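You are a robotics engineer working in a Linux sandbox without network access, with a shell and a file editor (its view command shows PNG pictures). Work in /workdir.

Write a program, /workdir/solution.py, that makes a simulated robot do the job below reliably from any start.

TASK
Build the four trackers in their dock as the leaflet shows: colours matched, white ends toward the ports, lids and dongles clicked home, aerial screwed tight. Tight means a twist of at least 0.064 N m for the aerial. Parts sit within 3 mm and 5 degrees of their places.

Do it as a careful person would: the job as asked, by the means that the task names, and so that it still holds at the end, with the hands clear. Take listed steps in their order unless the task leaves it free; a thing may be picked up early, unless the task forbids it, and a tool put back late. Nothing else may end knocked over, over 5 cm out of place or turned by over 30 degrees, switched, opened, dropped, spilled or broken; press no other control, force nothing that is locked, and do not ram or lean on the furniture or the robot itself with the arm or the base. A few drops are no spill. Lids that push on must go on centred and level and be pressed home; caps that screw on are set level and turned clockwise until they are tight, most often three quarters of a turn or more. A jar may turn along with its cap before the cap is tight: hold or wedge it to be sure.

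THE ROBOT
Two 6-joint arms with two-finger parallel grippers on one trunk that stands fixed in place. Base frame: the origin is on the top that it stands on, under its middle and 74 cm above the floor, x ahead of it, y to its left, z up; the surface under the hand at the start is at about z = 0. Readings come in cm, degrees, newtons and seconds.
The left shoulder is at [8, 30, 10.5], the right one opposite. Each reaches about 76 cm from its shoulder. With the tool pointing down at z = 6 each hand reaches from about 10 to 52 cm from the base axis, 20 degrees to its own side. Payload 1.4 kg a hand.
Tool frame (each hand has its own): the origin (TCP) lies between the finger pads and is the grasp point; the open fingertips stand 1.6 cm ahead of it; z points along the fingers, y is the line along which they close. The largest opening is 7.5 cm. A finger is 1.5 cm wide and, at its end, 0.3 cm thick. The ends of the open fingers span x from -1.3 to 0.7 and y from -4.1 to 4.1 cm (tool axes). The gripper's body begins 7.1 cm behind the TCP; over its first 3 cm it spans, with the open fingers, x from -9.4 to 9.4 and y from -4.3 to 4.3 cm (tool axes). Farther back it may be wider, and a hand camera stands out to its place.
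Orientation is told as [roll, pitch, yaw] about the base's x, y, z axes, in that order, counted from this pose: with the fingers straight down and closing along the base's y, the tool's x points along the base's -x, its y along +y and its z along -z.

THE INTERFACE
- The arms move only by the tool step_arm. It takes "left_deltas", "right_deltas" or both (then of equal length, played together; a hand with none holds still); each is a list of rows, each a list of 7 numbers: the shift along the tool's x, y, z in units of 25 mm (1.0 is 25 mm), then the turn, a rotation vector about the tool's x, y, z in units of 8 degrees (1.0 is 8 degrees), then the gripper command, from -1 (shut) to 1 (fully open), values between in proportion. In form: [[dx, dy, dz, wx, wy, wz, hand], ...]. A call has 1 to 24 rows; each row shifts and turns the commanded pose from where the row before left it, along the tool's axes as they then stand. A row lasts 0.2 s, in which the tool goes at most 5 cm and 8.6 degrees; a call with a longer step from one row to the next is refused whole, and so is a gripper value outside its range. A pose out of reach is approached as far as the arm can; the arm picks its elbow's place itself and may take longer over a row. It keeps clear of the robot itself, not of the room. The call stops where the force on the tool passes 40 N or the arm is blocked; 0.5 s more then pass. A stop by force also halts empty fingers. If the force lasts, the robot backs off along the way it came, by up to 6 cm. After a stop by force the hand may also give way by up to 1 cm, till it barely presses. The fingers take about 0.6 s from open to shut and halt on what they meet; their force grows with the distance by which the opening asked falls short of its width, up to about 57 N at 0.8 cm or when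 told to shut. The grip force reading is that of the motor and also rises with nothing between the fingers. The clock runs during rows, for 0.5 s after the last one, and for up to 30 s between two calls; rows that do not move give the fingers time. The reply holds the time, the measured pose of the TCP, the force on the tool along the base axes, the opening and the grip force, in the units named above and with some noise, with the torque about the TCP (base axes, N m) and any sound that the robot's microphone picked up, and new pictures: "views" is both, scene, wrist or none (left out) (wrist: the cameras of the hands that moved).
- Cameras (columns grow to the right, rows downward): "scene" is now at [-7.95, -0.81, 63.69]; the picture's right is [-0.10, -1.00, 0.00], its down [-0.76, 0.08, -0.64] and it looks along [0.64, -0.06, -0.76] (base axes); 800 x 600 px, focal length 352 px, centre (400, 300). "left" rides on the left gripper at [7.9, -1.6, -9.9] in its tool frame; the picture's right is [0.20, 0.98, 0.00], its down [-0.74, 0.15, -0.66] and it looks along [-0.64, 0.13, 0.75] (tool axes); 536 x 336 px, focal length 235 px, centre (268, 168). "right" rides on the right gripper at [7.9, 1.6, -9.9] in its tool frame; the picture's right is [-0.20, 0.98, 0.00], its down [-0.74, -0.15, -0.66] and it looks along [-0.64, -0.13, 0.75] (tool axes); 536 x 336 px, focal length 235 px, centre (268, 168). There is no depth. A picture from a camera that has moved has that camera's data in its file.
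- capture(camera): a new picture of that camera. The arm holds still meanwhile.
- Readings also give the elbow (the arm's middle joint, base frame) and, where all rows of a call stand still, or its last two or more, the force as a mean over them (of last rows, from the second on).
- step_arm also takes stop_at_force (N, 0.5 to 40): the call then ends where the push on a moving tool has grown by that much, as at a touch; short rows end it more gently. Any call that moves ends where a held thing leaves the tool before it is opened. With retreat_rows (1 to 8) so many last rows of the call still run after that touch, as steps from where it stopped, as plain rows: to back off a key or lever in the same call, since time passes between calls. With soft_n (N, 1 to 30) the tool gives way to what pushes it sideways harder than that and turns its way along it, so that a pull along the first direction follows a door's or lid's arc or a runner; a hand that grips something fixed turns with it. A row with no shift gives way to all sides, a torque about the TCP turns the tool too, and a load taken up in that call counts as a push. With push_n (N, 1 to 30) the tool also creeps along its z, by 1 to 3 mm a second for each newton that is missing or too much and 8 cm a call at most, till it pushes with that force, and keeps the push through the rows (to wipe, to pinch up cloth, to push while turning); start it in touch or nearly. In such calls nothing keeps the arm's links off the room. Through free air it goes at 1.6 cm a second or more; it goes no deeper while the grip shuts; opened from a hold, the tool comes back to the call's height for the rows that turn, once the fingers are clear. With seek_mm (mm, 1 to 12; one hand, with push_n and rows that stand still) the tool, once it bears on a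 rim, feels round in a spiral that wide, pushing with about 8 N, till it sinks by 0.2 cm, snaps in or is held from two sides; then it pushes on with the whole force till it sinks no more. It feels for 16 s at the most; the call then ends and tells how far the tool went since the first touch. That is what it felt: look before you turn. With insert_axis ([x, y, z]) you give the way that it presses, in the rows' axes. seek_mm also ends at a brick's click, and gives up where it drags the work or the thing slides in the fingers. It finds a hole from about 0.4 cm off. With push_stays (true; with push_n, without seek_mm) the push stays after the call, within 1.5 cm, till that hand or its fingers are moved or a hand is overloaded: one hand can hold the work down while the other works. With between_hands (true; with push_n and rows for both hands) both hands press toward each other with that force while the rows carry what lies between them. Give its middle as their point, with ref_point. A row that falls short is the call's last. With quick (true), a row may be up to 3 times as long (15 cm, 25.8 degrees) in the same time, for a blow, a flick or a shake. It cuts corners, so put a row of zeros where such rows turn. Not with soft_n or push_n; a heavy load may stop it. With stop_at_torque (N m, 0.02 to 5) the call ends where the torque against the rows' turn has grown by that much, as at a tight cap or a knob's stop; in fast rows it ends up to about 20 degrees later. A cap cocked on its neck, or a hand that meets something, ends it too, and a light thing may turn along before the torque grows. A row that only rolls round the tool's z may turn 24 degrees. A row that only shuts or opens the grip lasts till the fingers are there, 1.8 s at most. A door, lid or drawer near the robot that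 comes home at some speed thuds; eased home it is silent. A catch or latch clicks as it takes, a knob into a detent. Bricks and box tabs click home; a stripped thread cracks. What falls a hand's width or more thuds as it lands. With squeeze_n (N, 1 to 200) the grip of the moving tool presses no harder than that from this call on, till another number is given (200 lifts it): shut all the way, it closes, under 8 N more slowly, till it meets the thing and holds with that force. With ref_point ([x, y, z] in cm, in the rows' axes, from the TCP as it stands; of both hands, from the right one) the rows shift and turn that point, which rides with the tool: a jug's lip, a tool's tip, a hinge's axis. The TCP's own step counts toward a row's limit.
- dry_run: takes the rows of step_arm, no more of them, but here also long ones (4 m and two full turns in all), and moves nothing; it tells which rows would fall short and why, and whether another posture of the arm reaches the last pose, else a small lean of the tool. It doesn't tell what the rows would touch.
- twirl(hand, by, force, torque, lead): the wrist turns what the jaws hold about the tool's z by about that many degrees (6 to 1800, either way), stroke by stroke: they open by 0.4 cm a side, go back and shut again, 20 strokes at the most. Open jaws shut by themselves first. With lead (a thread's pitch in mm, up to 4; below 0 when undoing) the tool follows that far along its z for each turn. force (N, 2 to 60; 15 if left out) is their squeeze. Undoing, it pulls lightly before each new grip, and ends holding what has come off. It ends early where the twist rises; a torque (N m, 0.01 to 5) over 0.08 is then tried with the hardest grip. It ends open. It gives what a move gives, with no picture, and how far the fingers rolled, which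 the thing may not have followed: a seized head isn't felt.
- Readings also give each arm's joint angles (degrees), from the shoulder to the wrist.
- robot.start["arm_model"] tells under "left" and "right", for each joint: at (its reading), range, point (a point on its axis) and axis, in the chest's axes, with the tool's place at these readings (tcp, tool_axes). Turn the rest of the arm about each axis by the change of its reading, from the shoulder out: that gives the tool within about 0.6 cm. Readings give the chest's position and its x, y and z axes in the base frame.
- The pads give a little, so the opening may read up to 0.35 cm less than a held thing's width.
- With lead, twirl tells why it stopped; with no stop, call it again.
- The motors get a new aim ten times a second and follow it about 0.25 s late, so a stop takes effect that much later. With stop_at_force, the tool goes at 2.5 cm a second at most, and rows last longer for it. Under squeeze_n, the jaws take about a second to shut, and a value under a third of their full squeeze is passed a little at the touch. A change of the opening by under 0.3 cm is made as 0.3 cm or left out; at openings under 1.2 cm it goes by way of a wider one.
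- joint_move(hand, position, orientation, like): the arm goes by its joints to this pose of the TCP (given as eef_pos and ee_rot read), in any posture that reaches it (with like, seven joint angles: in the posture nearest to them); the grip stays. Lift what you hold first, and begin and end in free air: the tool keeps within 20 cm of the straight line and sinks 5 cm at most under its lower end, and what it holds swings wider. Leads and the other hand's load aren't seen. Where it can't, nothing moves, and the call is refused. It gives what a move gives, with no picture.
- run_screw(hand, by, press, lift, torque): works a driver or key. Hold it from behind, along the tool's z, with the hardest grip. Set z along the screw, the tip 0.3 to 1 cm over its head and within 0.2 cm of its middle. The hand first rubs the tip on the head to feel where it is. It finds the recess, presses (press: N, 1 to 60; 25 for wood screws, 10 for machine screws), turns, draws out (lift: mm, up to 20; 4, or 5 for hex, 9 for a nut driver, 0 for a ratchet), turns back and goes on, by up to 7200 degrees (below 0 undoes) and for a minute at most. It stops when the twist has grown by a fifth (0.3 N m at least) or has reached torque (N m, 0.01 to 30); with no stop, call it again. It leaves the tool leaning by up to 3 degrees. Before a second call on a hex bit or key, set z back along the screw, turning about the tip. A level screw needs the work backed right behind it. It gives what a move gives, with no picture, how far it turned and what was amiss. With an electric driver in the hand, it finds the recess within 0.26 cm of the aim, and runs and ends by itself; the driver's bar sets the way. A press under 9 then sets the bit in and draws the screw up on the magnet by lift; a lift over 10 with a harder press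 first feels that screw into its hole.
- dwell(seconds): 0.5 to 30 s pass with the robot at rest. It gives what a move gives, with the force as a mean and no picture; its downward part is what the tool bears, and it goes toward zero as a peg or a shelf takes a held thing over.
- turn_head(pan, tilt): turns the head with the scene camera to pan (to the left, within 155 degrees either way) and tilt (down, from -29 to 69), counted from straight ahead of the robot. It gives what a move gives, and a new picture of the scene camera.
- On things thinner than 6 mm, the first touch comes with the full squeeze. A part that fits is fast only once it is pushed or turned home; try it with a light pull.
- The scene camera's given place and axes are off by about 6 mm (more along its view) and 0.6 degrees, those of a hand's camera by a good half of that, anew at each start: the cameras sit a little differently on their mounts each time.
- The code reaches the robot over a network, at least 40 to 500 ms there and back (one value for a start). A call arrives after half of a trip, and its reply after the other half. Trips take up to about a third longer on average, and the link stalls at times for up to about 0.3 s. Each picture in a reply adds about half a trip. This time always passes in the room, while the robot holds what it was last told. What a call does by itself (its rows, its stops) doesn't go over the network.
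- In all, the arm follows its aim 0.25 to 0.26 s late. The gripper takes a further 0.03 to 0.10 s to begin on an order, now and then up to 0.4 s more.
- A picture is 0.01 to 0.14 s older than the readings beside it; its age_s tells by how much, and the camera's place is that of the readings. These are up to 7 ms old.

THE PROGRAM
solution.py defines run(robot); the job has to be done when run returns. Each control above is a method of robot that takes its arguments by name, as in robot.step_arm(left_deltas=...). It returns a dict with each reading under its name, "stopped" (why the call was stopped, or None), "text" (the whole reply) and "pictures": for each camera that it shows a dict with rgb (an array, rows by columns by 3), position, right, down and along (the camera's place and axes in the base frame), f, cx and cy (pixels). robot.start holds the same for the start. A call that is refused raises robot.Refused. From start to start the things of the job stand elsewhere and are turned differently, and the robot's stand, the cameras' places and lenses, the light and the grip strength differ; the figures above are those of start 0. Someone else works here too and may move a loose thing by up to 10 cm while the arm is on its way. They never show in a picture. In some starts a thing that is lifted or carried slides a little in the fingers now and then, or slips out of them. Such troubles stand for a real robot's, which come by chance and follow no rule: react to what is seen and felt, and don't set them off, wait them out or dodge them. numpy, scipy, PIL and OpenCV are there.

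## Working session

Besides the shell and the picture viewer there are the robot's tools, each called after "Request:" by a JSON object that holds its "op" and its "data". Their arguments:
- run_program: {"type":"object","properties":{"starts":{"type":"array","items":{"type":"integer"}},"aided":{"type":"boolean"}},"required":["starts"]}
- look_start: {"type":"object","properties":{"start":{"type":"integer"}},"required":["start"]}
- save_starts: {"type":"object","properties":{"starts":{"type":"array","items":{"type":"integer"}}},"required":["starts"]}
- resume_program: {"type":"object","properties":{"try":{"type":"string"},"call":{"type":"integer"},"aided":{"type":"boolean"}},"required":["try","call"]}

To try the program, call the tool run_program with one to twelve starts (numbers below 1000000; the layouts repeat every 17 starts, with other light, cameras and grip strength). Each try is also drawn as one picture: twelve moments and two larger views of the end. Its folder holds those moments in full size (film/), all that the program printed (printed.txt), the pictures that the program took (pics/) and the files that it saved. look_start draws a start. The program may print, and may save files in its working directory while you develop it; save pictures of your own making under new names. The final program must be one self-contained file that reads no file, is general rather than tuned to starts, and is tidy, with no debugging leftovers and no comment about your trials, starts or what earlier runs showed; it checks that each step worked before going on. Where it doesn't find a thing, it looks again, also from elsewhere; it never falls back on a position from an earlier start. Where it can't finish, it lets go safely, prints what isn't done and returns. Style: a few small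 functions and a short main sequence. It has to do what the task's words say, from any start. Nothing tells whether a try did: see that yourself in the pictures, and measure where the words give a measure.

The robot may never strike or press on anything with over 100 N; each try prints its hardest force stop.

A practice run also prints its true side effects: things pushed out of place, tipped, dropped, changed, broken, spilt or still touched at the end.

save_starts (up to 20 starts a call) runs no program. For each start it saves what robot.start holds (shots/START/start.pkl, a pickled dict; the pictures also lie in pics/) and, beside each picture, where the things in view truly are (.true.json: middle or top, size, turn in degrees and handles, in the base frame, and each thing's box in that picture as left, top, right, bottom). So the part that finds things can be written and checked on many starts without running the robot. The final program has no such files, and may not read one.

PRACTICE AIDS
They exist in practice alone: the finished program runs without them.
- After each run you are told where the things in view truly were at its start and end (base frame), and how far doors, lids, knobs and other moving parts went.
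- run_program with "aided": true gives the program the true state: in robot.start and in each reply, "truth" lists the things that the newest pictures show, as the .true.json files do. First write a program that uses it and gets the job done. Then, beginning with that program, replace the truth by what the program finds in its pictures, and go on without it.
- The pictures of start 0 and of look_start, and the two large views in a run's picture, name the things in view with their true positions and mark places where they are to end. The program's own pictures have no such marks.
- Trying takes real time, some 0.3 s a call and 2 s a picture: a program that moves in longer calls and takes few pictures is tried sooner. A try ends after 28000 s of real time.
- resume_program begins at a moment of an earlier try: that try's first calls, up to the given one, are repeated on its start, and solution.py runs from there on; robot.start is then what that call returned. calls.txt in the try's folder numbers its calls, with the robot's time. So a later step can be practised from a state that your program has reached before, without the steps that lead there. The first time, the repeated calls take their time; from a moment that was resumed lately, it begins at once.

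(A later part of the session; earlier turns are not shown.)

```bash
cd /workdir; cat src/4_arm.py src/5_cell.py
```

```text
# ---------------------------------------------------------------- An arm

SWEEP = np.array([.45, .4, .35, .2, .15, .1])  # about how far a degree of each joint moves the hand


def wander(ends, clear):
    """A way between two postures: random branches grow from both till they meet, then corners are cut."""
    trees = [[[q]] for q in ends]
    nearest = lambda tree, q: tree[norm((np.array([path[-1] for path in tree]) - q) * SWEEP, axis=1).argmin()]
    for n in range(4000):
        aim = np.average([*ends, [ends[n % 2][0], *PARK[1:]]], 0, rng.random(3) ** 2) + rng.normal(0, [25, 30, 30, 35, 30, 35])
        path = nearest(trees[n % 2], aim)
        step = path[-1] + (aim - path[-1]) * min(1, rng.uniform(2, 14) / norm((aim - path[-1]) * SWEEP))
        if clear(path[-1], step):
            trees[n % 2].append(path + [step])
            other = nearest(trees[1 - n % 2], step)
            if clear(step, other[-1]):
                way = (path + [step] + other[::-1])[::1 - n % 2 * 2]
                for i in range(len(way)):
                    del way[i + 1:next((j for j in range(len(way) - 1, i + 1, -1) if clear(way[i], way[j])), 0)]
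                return way
    raise Trouble('an arm found no clear way')


class Arm:
    """One arm, commanded in the joint angles that it reads; `tool` and `solve` link these to its true poses."""

    def __init__(self, cell, name):
        self.cell, self.name, self.side, self.balls = cell, name, SIDE[name], hand_balls(name)
        self.mount = camera_mount(cell.reply['pictures'][name], name)[0]
        self.command, self.opening, self.held = self.reading(), 7.5, None
        self.assume(np.zeros(18))

    def assume(self, error):
        """Takes it that the base, the joints' zeros and the hand are off by this much."""
        self.base, self.zeros, self.flange = about([6, 30 * self.side, 10.5], pose(error[:6])), error[6:12], pose(error[12:])

    def read(self, what):
        return self.cell.reply[f'{self.name}_{what}']

    def reading(self):
        roll, pitch, yaw = self.read('ee_rot')
        return joints(self.side, shift(*self.read('eef_pos')) @ turn('z', yaw) @ turn('y', pitch) @ turn('x', roll) @ DOWN)

    def frames(self, q):
        F = self.base @ np.array(links(self.side, q + self.zeros))
        F[6] = F[6] @ self.flange
        return F

    def tool(self, q=None):
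        return self.frames(self.reading() if q is None else q)[6]

    def solve(self, T, force=None, point=None):
        """The joint angles for a true tool pose, at which the tool is to exert a force at a point."""
        q = joints(self.side, inv(self.base) @ T @ inv(self.flange)) - self.zeros
        return q if force is None else q + wind_up(self.side, q, force, point)

    def over(self, T, height):
        """Joint angles for a height over a pose: straight above it where the arm reaches that, else leaning back."""
        for straight in (height, min(height, 1.7)):
            q = self.solve(shift(z=straight) @ T)
            if slack(q) > 2.5:
                break
        return q - [0, np.degrees((height - straight) / norm(T[:2, 3] - [6, 30 * self.side])), 0, 0, 0, 0]

    def limbs(self, q):
        """The arm as obstacles."""
        F = self.frames(q)
        return [capsule(F[1, :3, 3], F[2, :3, 3], 5), capsule(apply(F[2], [-4, 0, 0]), F[3, :3, 3], 6),
                capsule(F[3, :3, 3], apply(F[6], [-4, 0, -9]), 6), block(F[6] @ shift(0, 0, -5), [9.5, 7, 7], 1)]

    def clearance(self, q, blocks, opening, load=(), floor=0.):
        """The least gap that the arm, with points of a load, keeps from obstacles, the table and its own shoulder."""
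        F = self.frames(q)
        hand = apply(F[6], np.vstack([self.balls[:, :3] + self.balls[:, 4:] * [0, opening / 2, 0], *load]))
        radii = np.r_[self.balls[:, 3], np.zeros(len(load))]
        shoulder = np.array([FOOT[self.name], block(F[1] @ shift(z=UPPER / 2), [0, 0, UPPER / 2], 4.7)])
        near = blocks[distances(apply(F[6], [[0, 0, -7]]), blocks)[:, 0] < 21]
        limb = np.vstack([np.linspace(apply(F[2], [-4, 0, 0]), F[3, :3, 3], 5), F[[2, 4], :3, 3]])
        gaps = distances(hand, np.vstack([shoulder, near])).min(0)
        return min((np.minimum(gaps, hand[:, 2] - floor) - radii).min(), distances(limb, blocks).min() - 4.5)

    def self_clearance(self, q, opening):
        """The gap between the hand and the robot's stand, as the robot reckons it for a command."""
        hand = apply(links(self.side, q)[6], self.balls[:, :3] + self.balls[:, 4:] * [0, opening / 2, 0])
        return (distances(hand, np.array([*STAND[:2], *FOOT.values()])) - self.balls[:, 3]).min()

    # Moving

    def play(self, *legs, look=False, lenient=False, **options):
        """Runs straight in the joints through legs, each its end and its least number of rows.

        With `lenient` the move may end early, as when the arm only presses on something.
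        """
        rows = []
        for end, least in legs:
            path = [links(self.side, q)[6] for q in np.linspace(self.command, end, 9)]
            pace = np.max([apart(a, b) for a, b in zip(path, path[1:])], axis=0) * 8 / [3.2, 7]
            path = [links(self.side, q)[6] for q in np.linspace(self.command, end, max(least, int(pace.max()) + 1) + 1)]
            steps = [vector(inv(a) @ b) / ([2.5] * 3 + [np.radians(8)] * 3) for a, b in zip(path, path[1:])]
            rows += [[*step.tolist(), self.opening / 3.75 - 1] for step in steps]
            self.command = end
        while rows:
            views = {'views': 'wrist'} if look and len(rows) <= 24 else {}
            reply = self.cell.call('step_arm', **{f'{self.name}_deltas': rows[:24]}, **views, **options)
            if reply['stopped'] or 'out of reach' in reply['text']:
                self.anchor()
                if lenient:
                    return None
                raise Trouble(f"the {self.name} arm stopped: {reply['stopped'] or 'out of reach'}")
            rows = rows[24:]
        return self.shot() if look else None

    def grip(self, opening, **options):
        self.opening = min(opening, 7.5)
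        return self.play((self.command, 1), **options)

    def anchor(self):
        """Makes the robot's commanded pose agree with `command` again."""
        self.command = self.reading()
        self.cell.call('joint_move', hand=self.name, position=self.read('eef_pos'), orientation=self.read('ee_rot'),
                       like=self.read('joint angles'))

    def route(self, goal, opening, margin):
        """Joint angles that lead to the goal clear of everything, on as low a way as is found."""
        blocks, ends = self.cell.obstacles(self), np.array([self.command, goal])
        load = apply(self.held.T, CORNERS * self.held.model.half) if self.held else ()
        gap = lambda q: self.clearance(q, blocks, opening, load, 1.5)
        least, room = np.array([gap(q) for q in ends]) - .1, min(0, slack(self.command) - .1)

        def clear(a, b):
            return all(slack(q) > room and gap(q) > min(margin, *(least + .04 * abs(q - ends).max(1)))
                       for q in rng.permutation(np.linspace(a, b, int(abs(b - a) @ SWEEP) + 2)))

        lifted = [[self.over(self.tool(q), z) for q in ends] for z in (3, 6, 10)]
        raised = [ends - [0, angle, 0, 0, 0, 0] for angle in (12, 25, 40)]
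        for vias in [[], *([np.mean(pair, 0)] for pair in lifted), *lifted, *raised, np.c_[ends[:, :1], [PARK[1:]] * 2]]:
            path = [self.command, *vias, goal]
            if all(slack(q) > 0 for q in vias) and all(clear(a, b) for a, b in zip(path, path[1:])):
                return path[1:]
        return wander(ends, clear)[1:]

    def travel(self, goal, opening=None, margin=1.5, look=False):
        opening = self.opening if opening is None else min(opening, 7.5)
        path = self.route(goal, opening, margin)
        self.opening = opening
        return self.play(*((q, 2) for q in path), look=look)

    def descent(self, T, lag=None):
        """Legs that come down on a pose always in the same way, so that the joints trail by a known lag; and that lag."""
        aside, q = np.array([.9, 0, 0, 0, 1.2, 1.2]), self.solve(T)
        if lag is None:
            lag = np.clip((q - self.solve(shift(z=1) @ T) - aside) / 2, -FRICTION, FRICTION)
        above = [self.solve(shift(z=z) @ T) + lag for z in (1.5, .6)]
        return [(above[0] + aside, 2), (above[1], 3), (q + lag, 2)], lag

    def hover(self, T, lag=None):
        """Comes down to a pose in free air; gives the picture from there and a better lag."""
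        legs, lag = self.descent(T, lag)
        return self.play(*legs, look=True), lag + .6 * (self.solve(T) - self.reading())

    def land(self, T):
        """Comes down to a pose at which the tool touches nothing, and makes up for what it falls short."""
        self.play(*self.descent(T)[0])
        for _ in range(5):
            miss = (T @ TIP - self.tool() @ TIP)[:3, 3]
            if abs(miss[2]) < .12 and norm(miss) < .3:
                break
            self.play((self.solve(shift(*.8 * miss) @ self.tool(self.command)), 1))

    def touch_down(self):
        """Goes down in small steps till the arm stays behind its command. Tells if that was before the fingers got low."""
        first = None
        while (self.tool() @ TIP)[2, 3] > 1.8:
            self.play((self.solve(shift(z=-.4) @ self.tool(self.command)), 2))
            behind = self.tool()[2, 3] - self.tool(self.command)[2, 3]
            first = behind if first is None else first
            if behind > first + .65:
                return True
        return False

    def rise(self, height, look=False):
        T = self.tool(self.command)
        return self.play(*((self.over(T, z), 2) for z in (min(1.5, height / 2), height)), look=look)

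    def shot(self):
        q, width = self.reading(), self.read('width')
        hand = [(FINGER[part] + [0, width / 2, 0]) * [1, s, 1] for s in (-1, 1) for part in ([0, 1, 2, 4, 5, 6], [2, 3, 5, 6])]
        hand.append([[x, y, z] for x, z in ((1, -6.5), (0, -14)) for y in (-6.5, 6.5)])
        picture = self.cell.reply['pictures'][self.name]
        hidden = [apply(self.tool(q), part) for part in hand] + [outline(self.limbs(q)[0])]
        return Shot(picture, lambda: self.tool(q) @ self.mount, hidden)


# ---------------------------------------------------------------- The robot and what it knows of its surroundings

# How far things may be off at first: the dock (x, y, turn), the head's camera, and each arm's base, zeros and hand.
UNKNOWN = np.r_[3, 3, .05, .5, .5, .9, [.009] * 3,
                np.tile([.3, .3, .3, .015, .015, .005, .5, .7, 1, 1.5, 2.5, 2.5, *[.04] * 3, *[.003] * 3], 2)]
UNEXPLAINED = doubt(.06, .06, .05, .12, .12, .12)
SURE = .6  # the quality from which a sighting is trusted
HEAD_AIMS = [(0, 52), (-45, 52), (45, 52), (-100, 69), (100, 69)]
FROM_BASE = norm(abs(PLAN[..., :2] - [6, 0]) - [0, 30], axis=2)


class Cell:
    """Holds the loose things, the fitted ones (in the dock's frame), and a running estimate of all that is UNKNOWN."""

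    def __init__(self, robot):
        self.robot, self.reply, self.sounds, self.setbacks = robot, robot.start, '', 0
        self.arms = [Arm(self, name) for name in SIDE]
        self.loose, self.fitted, self.origin, self.leaflet = [], [], None, None
        self.belief, self.variance, self.head = np.zeros(45), np.eye(45), np.eye(4)

    def call(self, control, **arguments):
        try:
            self.reply = getattr(self.robot, control)(**arguments)
        except self.robot.Refused as refusal:
            raise Trouble(f'{control} was refused: {refusal}')
        self.sounds += str(self.reply.get('heard', ''))
        return self.reply

    def assume(self, belief):
        error = belief * UNKNOWN
        self.dock, self.head = self.origin @ pose([*error[:2], 0, 0, 0, error[2]]), pose(error[3:9])
        for arm, part in zip(self.arms, error[9:].reshape(2, 18)):
            arm.assume(part)

    def assembly(self, dock=None):
        """The parts that are in the dock."""
        return [Thing(thing.name, (self.dock if dock is None else dock) @ thing.T) for thing in self.fitted]

    def furniture(self):
        return [block(self.dock @ shift(z=-DOCK_TOP / 2), DOCK.half * [1, 1, .5]),
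                block(self.leaflet @ BOARD @ shift(0, 15.3, -3), [21, 15.3, 3]), *STAND]

    def obstacles(self, arm, but=None):
        """What an arm has to keep clear of while the other one is parked."""
        other = self.arms[arm is self.arms[0]]
        blocks = [b for thing in self.loose + self.assembly() if thing is not but for b in thing.blocks()]
        wall = block(self.leaflet @ shift(0, 31), [150, 10, 90])
        return np.array(blocks + self.furniture() + other.limbs(PARK) + [FOOT[other.name], wall])

    def body(self, *arms):
        blocks = STAND + list(FOOT.values()) + [limb for arm in arms for limb in arm.limbs(arm.reading())]
        return [outline(b) for b in blocks]

    def whim(self):
        """A random cost, so that what has failed is not tried in just the same way again."""
        return rng.uniform(0, 2 * self.setbacks)

    def park(self, but=None):
        for arm in self.arms:
            if arm is not but and abs(arm.command - PARK).max() > 4:
                arm.travel(PARK)

    # Looking

    def sight_dock(self, shot, others=()):
        """Fits the dock in a picture and learns from it. Gives its pose as the picture has it, or None."""
        def expect(belief):
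            self.assume(belief)
            return inv(shot.camera()) @ self.dock

        def linearise(belief):
            moved = [expect(belief + step) for step in 1e-3 * np.eye(45)]
            here = expect(belief)
            return here, np.array([vector(inv(here) @ T) for T in moved]).T / 1e-3

        here, H = linearise(self.belief)
        shot.T, others = shot.camera(), [(thing.model, thing.T) for thing in [*self.assembly(), *others]]
        prior = 3 * (H @ self.variance @ H.T + UNEXPLAINED) + doubt(.2, .2, .1, .2, .2, .4)
        seen, agreed, information = fit_model(shot, DOCK, self.dock, prior, others, self.dock)
        if agreed < .55:
            return None
        seen, noise, belief = inv(shot.T) @ seen, inv(information + 1e-3 * np.eye(6)) + UNEXPLAINED, self.belief
        for again in (True, False):
            gain = self.variance @ H.T @ inv(H @ self.variance @ H.T + noise)
            belief = self.belief + gain @ (vector(inv(here) @ seen) + H @ (belief - self.belief))
            if again:
                here, H = linearise(belief)
        self.belief, self.variance = belief, self.variance - gain @ H @ self.variance + np.diag([1e-5] * 3 + [1e-4] * 42)
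        self.assume(belief)
        shot.T = shot.camera()
        return shot.T @ seen

    def notice(self, shot, reach):
        """Brings the loose things up to date with a picture, as far as `reach`. Only a close look rules a thing out."""
        eye, fresh = shot.T[:3, 3], []
        for thing in list(self.loose):
            distance = norm(thing.T[:3, 3] - eye)
            if distance < reach and shot.shows(apply(thing.T, thing.model.points)) > .75:
                again = recognise(shot, thing.name, thing.T, doubt(.7, .7, .15, 1, 1, 3), self.around(thing))
                if again.quality > .55:
                    self.loose.remove(thing)
                    fresh.append(again)
                elif distance < 40:
                    thing.quality = min(.6 * thing.quality, 2 * again.quality)
        hidden = [outline(b) for b in self.furniture()[:2]] + [apply(t.T, CORNERS * t.model.half) for t in self.assembly()]
        region = (norm(PLAN - eye, axis=2) < reach) & (FROM_BASE < 72) & (apply(inv(self.leaflet), PLAN)[..., 1] < 20)
        view = PlanView(shot, 1, hidden + self.body(), region)
        self.cover = np.where(view.free & (self.cover <= 0), np.where(view.label >= BARE, 1, -1), self.cover)
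        fresh += find_things(view, fresh + [thing for thing in self.loose if thing.quality > SURE], self.setbacks > 0)
        ranked, self.loose = sorted(fresh + self.loose, key=lambda thing: -thing.quality - .2 * (thing in fresh)), []
        for thing in ranked:
            if thing.quality > (.3 if self.lacks(thing.name) else SURE) and not any(map(thing.overlaps, self.loose)):
                self.loose.append(thing)

    def lacks(self, name, quality=0):
        return sum(thing.name == name and thing.quality > quality for thing in self.loose + self.fitted) < STOCK[name]

    def around(self, thing):
        """The models that may hide a thing or show behind it."""
        near = [t for t in self.loose + self.assembly() if t is not thing and norm(t.T[:3, 3] - thing.T[:3, 3]) < 9]
        on_dock = distances(thing.T[None, :3, 3], np.array(self.furniture()[:1]))[0, 0] < 5
        return [(t.model, t.T) for t in near] + [(DOCK, self.dock)] * bool(on_dock)

    def head_shot(self, pan, tilt):
        picture = self.call('turn_head', pan=pan, tilt=tilt)['pictures']['scene']
        given = pose(vector(frame(picture['position'], unit(picture['down']), unit(picture['along']))))
        return Shot(picture, lambda: given @ self.head, self.body(*self.arms))

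    def survey(self):
        """Looks over the whole table with the head; the arms are parked."""
        shots = [self.head_shot(*aim) for aim in HEAD_AIMS]
        if self.origin is None or all([self.sight_dock(shot) is None for shot in shots[:3]]):
            (dock, merit), shot = max(((find_dock(shot), shot) for shot in shots), key=lambda found: found[0][1])
            if merit < .45:
                raise Trouble('the dock is not to be seen')
            dock = fit_model(shot, DOCK, dock, doubt(.5, .5, .6, .6, .6, 1.5))[0]
            self.origin = shift(*dock[:2, 3], DOCK_TOP) @ turn('z', yaw_of(dock))
            self.belief[:3], self.variance[:3], self.variance[:, :3] = 0, 0, 0
            self.variance[:3, :3] = np.eye(3)
            for shot in shots[:3]:
                self.sight_dock(shot)
        for shot in shots:
            shot.T = shot.camera()
        self.leaflet = max((find_leaflet(shot) for shot in shots[:3]), key=lambda found: found[1])[0]
        self.cover = np.zeros(PLAN.shape[:2], np.float32)  # 1: bare table, -1: something else, 0: not in any picture
        for shot in shots:
            self.notice(shot, 115)
        if self.lacks(AERIAL) and not self.setbacks:
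            self.loose += [Thing(AERIAL, thing.T @ SOCKET, .5) for thing in self.loose if thing.kind == 'rack']

    def viewpoints(self, arm, target, margin, height):
        """Some postures from which a hand's camera has a point in view, from about this far above."""
        blocks, found = self.obstacles(arm), []
        for _ in range(2500):
            R = turn('z', rng.uniform(0, 360)) @ DOWN @ turn('y', rng.normal(0, 16)) @ turn('x', rng.normal(0, 13))
            camera = R @ arm.mount
            ray = camera[:3, :3] @ [rng.uniform(-.5, .5), rng.uniform(-.45, 0), 1]
            T = shift(*target + ray * rng.uniform(.8, 1.2) * height / min(ray[2], -.01) - camera[:3, 3]) @ R
            q = arm.solve(T)
            if unit(ray)[2] < -.4 and slack(q) > 5 and arm.clearance(q, blocks, 7.5, floor=1.5) > margin:
                found.append(q)
            if len(found) == 25:
                break
        return sorted(found, key=lambda q: norm(arm.tool(q)[:3, 3] - target))[:15]

    def calibrate(self, arm):
        """Shows the dock to a hand's camera from several sides."""
        self.park(but=arm)
        been, sighted = [], 0
        for _ in range(12):
            margin = 3 if sighted < 2 else 2
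            choices = self.viewpoints(arm, apply(self.dock, [rng.uniform(-8, 8), 0, 0]), margin, 18.5)
            if choices:
                been.append(max(choices, key=lambda q: min((norm(q - other) for other in been), default=0)))
                sighted += self.sight_dock(arm.travel(been[-1], margin=margin, look=True)) is not None
            if sighted == 6:
                return
        if sighted < 3:
            raise Trouble(f'the {arm.name} hand cannot see the dock')

    def explore(self):
        """Looks with a hand at a doubtful thing, or else at the likeliest place that no picture has explained."""
        points, cover = PLAN[::5, ::5], self.cover[::5, ::5]
        known = self.furniture() + list(FOOT.values()) + [b for thing in self.loose for b in thing.blocks()]
        likely = (distances(points.reshape(-1, 3), np.array(known)).min(0) > 2.5).reshape(cover.shape) & (cover <= 0)
        likely = cv2.blur(np.float32(likely & (FROM_BASE[::5, ::5] < 62)), (4, 4)) * (apply(inv(self.leaflet), points)[..., 1] < 10)
        table = cv2.GaussianBlur(cover, (0, 0), 7) / (cv2.GaussianBlur(abs(cover), (0, 0), 7) + .03)
        likely *= np.exp(4 * table - (norm(points - [30, 0, 0], axis=2) / 60) ** 2)
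        doubtful = [t.T[:3, 3] for t in self.loose if t.quality <= SURE and self.lacks(t.name, SURE) and not t.visited]
        target = doubtful[0] if doubtful else points.reshape(-1, 3)[likely.argmax()]
        self.cover[norm(PLAN - target, axis=2) < 4] = 1
        for thing in self.loose:
            thing.visited |= norm(thing.T[:3, 3] - target) < 1
        for arm in sorted(self.arms, key=lambda arm: -arm.side * target[1]):
            for q in self.viewpoints(arm, target, 4, 24)[:1]:
                self.park(but=arm)
                return self.notice(arm.travel(q, 7.5, 2.5, look=True), 42)

    def take_stock(self):
        """Looks for all that the head has not made out."""
        for _ in range(8):
            if any(self.lacks(name, SURE) for name in STOCK):
                self.explore()

    def find(self, name):
        """The loose things of this name. If none is known, looks again, and from elsewhere."""
        for search in range(12):
            found = [thing for thing in self.loose if thing.name == name]
            if found:
                return found
            if search:
                self.explore()
            else:
                self.park()
                self.survey()
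        raise Trouble('it is not to be found')
```

```bash
cd /workdir; cat src/6_plan.py
```

```text
# ---------------------------------------------------------------- Choosing an arm, a grasp and a way

Grasp = namedtuple('Grasp', 'T width yaw tilt')  # T: the tool's pose in the thing's frame
# `goal` is a pose in the dock's frame or, with `aside`, one on the table; `final` is what the grasp has become by then.
Move = namedtuple('Move', 'cost arm thing grasp final goal aside', defaults=[False])
TILTS = (0, -8, 8, -16, 16, -24, 24, -31, 31, -38, 38)
SLANTS = list(product((0, -11, 11, -22, 22), (0, -9, 9)))
NEVER = 1e3


def grasp_of(thing, yaw, tilt):
    """The fingers close along the thing's y at yaw 0; with a tilt above 0 the hand leans away from its camera."""
    half = thing.model.half
    height = SEATS[thing.kind].grip - half[2] + .55 * abs(np.sin(np.radians(tilt))) * (thing.kind != 'dongle')
    return Grasp(shift(z=height) @ turn('z', yaw) @ DOWN @ turn('y', tilt) @ inv(TIP), 2 * half[int(yaw % 180 == 0)], yaw, tilt)


def upright_grasps(thing):
    return [grasp_of(thing, yaw, tilt) for yaw in range(0, 360, 45 if thing.kind == 'aerial' else 90) for tilt in TILTS]


def lying_grasps(thing):
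    """Grasps of a lying dongle by its rear, from which its plug can be swung down."""
    grasps = [grasp_of(thing, yaw, s * tilt) for yaw in range(0, 360, 90) for s in (1, -1) for tilt in (57, 66, 78, 90)]
    deeper = shift(*[0, 0, .3] - .15 * thing.T[2, :3])
    return [grasp._replace(T=deeper @ grasp.T) for grasp in grasps if (thing.T @ grasp.T)[2, 2] < -.75]


def side_grasps(thing):
    """Grasps by the middle of a thing that does not stand upright."""
    foot = inv(levelled(thing))
    half = abs(foot[:3, :3].T) @ thing.model.half
    return [Grasp(foot @ shift(z=.35 + .55 * abs(np.sin(np.radians(tilt)))) @ turn('z', yaw) @ DOWN @ turn('y', tilt) @ inv(TIP),
                  2 * half[int(yaw % 180 == 0)], yaw, tilt) for yaw in range(0, 360, 90) for tilt in TILTS]


def slanted(thing, grasp, skew, lean):
    """A grasp turned about the vertical and leant along the way that it closes; the fingers square the thing again."""
    tool, (a, b) = thing.T @ grasp.T, np.radians([abs(skew), abs(lean)])
    width = (grasp.width + 2.3 * np.sin(a) + np.sin(b)) / np.cos(a)
    tips = shift(*apply(tool, TIP[:3, 3])) @ turn('z', np.degrees(np.arctan2(-tool[0, 1], tool[1, 1])))
    slant = tips @ shift(z=np.sin(b) * width / 2) @ turn('z', skew) @ turn('x', lean) @ inv(tips)
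    return grasp._replace(T=inv(thing.T) @ slant @ tool, width=width)


def effort(arm, tool, blocks, opening, high):
    """What it costs to come down to a tool pose from a height: more with tilt, near limits and near obstacles."""
    postures = [arm.over(tool, z) for z in (0, .7, high / 2, high)]
    room = min(map(slack, postures))
    if room < 2.5 or arm.clearance(postures[0], blocks, opening) < -.05:
        return NEVER
    gap = min(arm.clearance(q, blocks, opening) for q in postures[1:])
    return NEVER * (gap < .1) + (np.arccos(-tool[2, 2].clip(-1, 1)) / .25) ** 2 + max(0, 14 - room) ** 2 / 30 + 12 * max(0, .6 - gap)


def berth(thing):
    """How much wider than a thing the fingers open to take it, and from how far above they come."""
    return (3.2, 7.5) if thing.kind == 'aerial' else (1.2, 5)


def pick_effort(arm, thing, grasp, blocks):
    spare, high = berth(thing)
    return effort(arm, thing.T @ grasp.T, blocks, grasp.width + spare, high)


def endings(cell, thing, place):
    """The moves that would bring a thing to a place in the dock, if it could be picked up so."""
    seat, moves = SEATS[thing.kind], []
    for arm in cell.arms:
        blocks = cell.obstacles(arm, but=thing)
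        for grasp in upright_grasps(thing):
            tool = shift(z=seat.rest) @ cell.dock @ place @ grasp.T
            cost = effort(arm, tool, blocks, grasp.width + seat.spare, seat.rim - seat.rest + 2.5) + cell.whim()
            pressed = arm.solve(tool, [0, 0, -seat.push - 4], apply(tool, TIP[:3, 3]))
            if cost < NEVER and slack(pressed) > 0 and arm.self_clearance(pressed, grasp.width) > 0:
                for angle in seat.turns:
                    final = grasp_of(thing, grasp.yaw + angle, grasp.tilt)
                    moves.append(Move(cost, arm, thing, final, final, place @ turn('z', -angle)))
    moves.sort(key=lambda move: move.cost)
    if thing.kind == 'dongle' and thing.T[2, 2] < .7:
        return [move._replace(grasp=grasp, cost=move.cost + (abs(grasp.tilt) - 57) / 5) for move in moves
                for grasp in lying_grasps(thing) if grasp.yaw == move.final.yaw % 360]
    return moves


def tilt_of(held):
    """The tilt of the grasp in which a part has this pose in the tool's frame."""
    return np.degrees(np.arctan2(held[0, 2], -held[2, 2]))


def swing(wall, held, end, lean, thickness):
    """Tool poses that swing a dongle down against a wall: its lean goes to 0, and its tilt in the fingers to `end`."""
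    start, poses = tilt_of(held), []
    way, (sideways, _, length) = np.sign(start - end), apply(turn('y', start) @ inv(PAD) @ held, [0, 0, -2.2])
    for k in np.linspace(0, 1, 6):
        sin, cos = np.sin(np.radians(lean * (1 - k))), np.cos(np.radians(lean * (1 - k)))
        out = max(length * sin + .21 * cos, (length - 1.1) * sin + thickness * cos) - (way * sideways + .15 * k) * cos
        tilt = start + k * (end - start) - way * lean * (1 - k)
        poses.append(wall @ shift(0, out, .7 + length * cos) @ turn('z', -90 * way) @ DOWN @ turn('y', tilt) @ inv(PAD))
    return poses


def plan_swing(cell, move, held):
    """The best place along the dock's sides to stand a held dongle up: the wall's pose (y points out) and the tool's."""
    walls = [cell.dock @ turn('z', angle) @ shift(x, DOCK.half[int(angle % 180 == 0)], -DOCK_TOP)
             for angle in range(0, 360, 90) for x in (np.arange(-12, 13, 3) if angle % 180 == 0 else (-4, 0, 4))]
    blocks, thickness, options = cell.obstacles(move.arm, but=move.thing), 1.48 - move.grasp.width / 2, []
    for wall, lean in product(walls, np.minimum([60, 45, 72], abs(tilt_of(held) - move.final.tilt) + np.array([0, -12, 12]))):
        poses = swing(wall, held, move.final.tilt, max(lean, 5), thickness)
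        room = min(slack(move.arm.solve(T)) for T in (poses[0], poses[-1]))
        if room > 4 and distances(apply(wall, [[0, 1.8, 1], [0, 3.6, 1]]), blocks).min() > 1.6:
            options.append((max(0, 20 - room) + max(0, lean - 60) + 60 * (1 + poses[0][2, 2]) + cell.whim(), wall, poses))
    for _, wall, poses in sorted(options, key=lambda option: option[0]):
        ends = shift(*1.5 * wall[:3, 1]) @ poses[0], poses[0], poses[3], poses[-1], wall @ shift(0, 2, -1) @ inv(wall) @ poses[-1]
        if all(effort(move.arm, T, blocks, move.grasp.width + .8, 3.5) < 12 for T in ends):
            return wall, poses


def cheapest(cell, thing, ends, but):
    """The best of these endings for which a thing can be picked up where it is."""
    blocks, picks, moves = {arm: cell.obstacles(arm, but) for arm in cell.arms}, {}, []
    for move in ends:
        if move.cost < min((m.cost + 4 for m in moves), default=NEVER):
            key = move.arm, move.grasp.yaw % 360, move.grasp.tilt
            if key not in picks:
                picks[key] = pick_effort(move.arm, thing, move.grasp, blocks[move.arm])
            moves.append(move._replace(cost=move.cost + picks[key]))
    for move in sorted(moves, key=lambda move: move.cost)[:12]:
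        if move.cost < NEVER and (move.grasp.tilt == move.final.tilt or plan_swing(cell, move, inv(move.grasp.T))):
            return move


def levelled(thing):
    """The pose of a thing set down at the origin on the face that is lowest now."""
    up = thing.T[2, :3]
    axis = np.eye(3)[abs(up).argmax()] * np.sign(up[abs(up).argmax()])
    return shift(z=abs(axis) @ thing.model.half) @ inv(frame([0, 0, 0], np.roll(axis, 1), axis))


def free_spots(cell, thing):
    """Poses in which a thing could be set down in the middle of the table, the likelier ones first."""
    spots = grid(np.arange(12, 50, 2.5), np.arange(-36, 37, 3), [1])
    room = distances(spots, cell.obstacles(cell.arms[0], but=thing)).min(0) - norm(thing.model.half[:2])
    spots = spots[(room > 1 + 1.5 * (thing.kind == 'dongle')) & (apply(inv(cell.leaflet), spots)[:, 1] < -5)]
    options = [(norm(spot - [28, 0, 0]) + rng.uniform(0, 25), *spot[:2], yaw) for spot in spots for yaw in range(0, 360, 30)]
    return [shift(x, y) @ turn('z', yaw) @ levelled(thing) for _, x, y, yaw in sorted(options)]


def relay(cell, thing, ends):
    """A move to a place on the table from where one of these endings is easier."""
    blocks, picks, moves = {arm: cell.obstacles(arm, but=thing) for arm in cell.arms}, [], []
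    for skew, lean in SLANTS:
        penalty = abs(skew) / 3 + abs(lean)
        if all(pick.cost > penalty + 8 for pick in picks):
            for arm, square in product(cell.arms, upright_grasps(thing) if thing.T[2, 2] > .7 else side_grasps(thing)):
                grasp = slanted(thing, square, skew, lean)
                cost = penalty + pick_effort(arm, thing, grasp, blocks[arm]) + cell.whim()
                picks += [Move(cost, arm, thing, grasp, square, None, aside=True)] * bool(cost < NEVER and grasp.width < 6.4)
    picks = sorted(picks, key=lambda pick: pick.cost)[:8]
    for T in free_spots(cell, thing)[:300 if picks else 0]:
        there = Thing(thing.name, T)
        cost, i = min((pick.cost + pick_effort(pick.arm, there, pick.final, blocks[pick.arm]), i) for i, pick in enumerate(picks))
        onward = cost < NEVER and cheapest(cell, there, ends, thing)
        if onward:
            moves.append(picks[i]._replace(cost=cost + onward.cost, goal=T))
            if len(moves) == 12 or moves[-1].cost < picks[0].cost + ends[0].cost + 2:
                break
    return min(moves, key=lambda move: move.cost, default=None)


def spare_port_endings(cell, thing, place):
    """Moves that stand a dongle in another free port, where it can be taken by its other faces."""
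    for port in (place_of('dongle', colour) for colour in BAYS):
        there = Thing(thing.name, cell.dock @ port)
        if norm(port - place) > 1 and all(norm(t.T[:3, 3] - port[:3, 3]) > 1 for t in cell.fitted):
            if cheapest(cell, there, endings(cell, there, place), thing):
                yield from endings(cell, thing, port)


def plan(cell, things, place):
    """The next move toward filling a place in the dock with one of these things."""
    options = []
    for thing in things:
        ends = endings(cell, thing, place)
        if thing.kind == 'dongle' and thing.T[2, 2] < .7 and not (ends and ends[0].cost < 8):
            ends += [move._replace(cost=move.cost + 6) for move in spare_port_endings(cell, thing, place)]
        ends.sort(key=lambda move: move.cost)
        move = cheapest(cell, thing, ends, thing)
        options.append((move.cost + 10 * (1 - thing.quality) if move else NEVER - thing.quality, move, thing, ends))
    for cost, move, thing, ends in sorted(options, key=lambda option: option[0]):
        if ends and not (move and move.cost < ends[0].cost + 10):
            aside = relay(cell, thing, ends)
            move = aside if aside and not (move and move.cost < aside.cost + 4) else move
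        if move:
            return move
    raise Trouble('no arm can bring it to its place')
```

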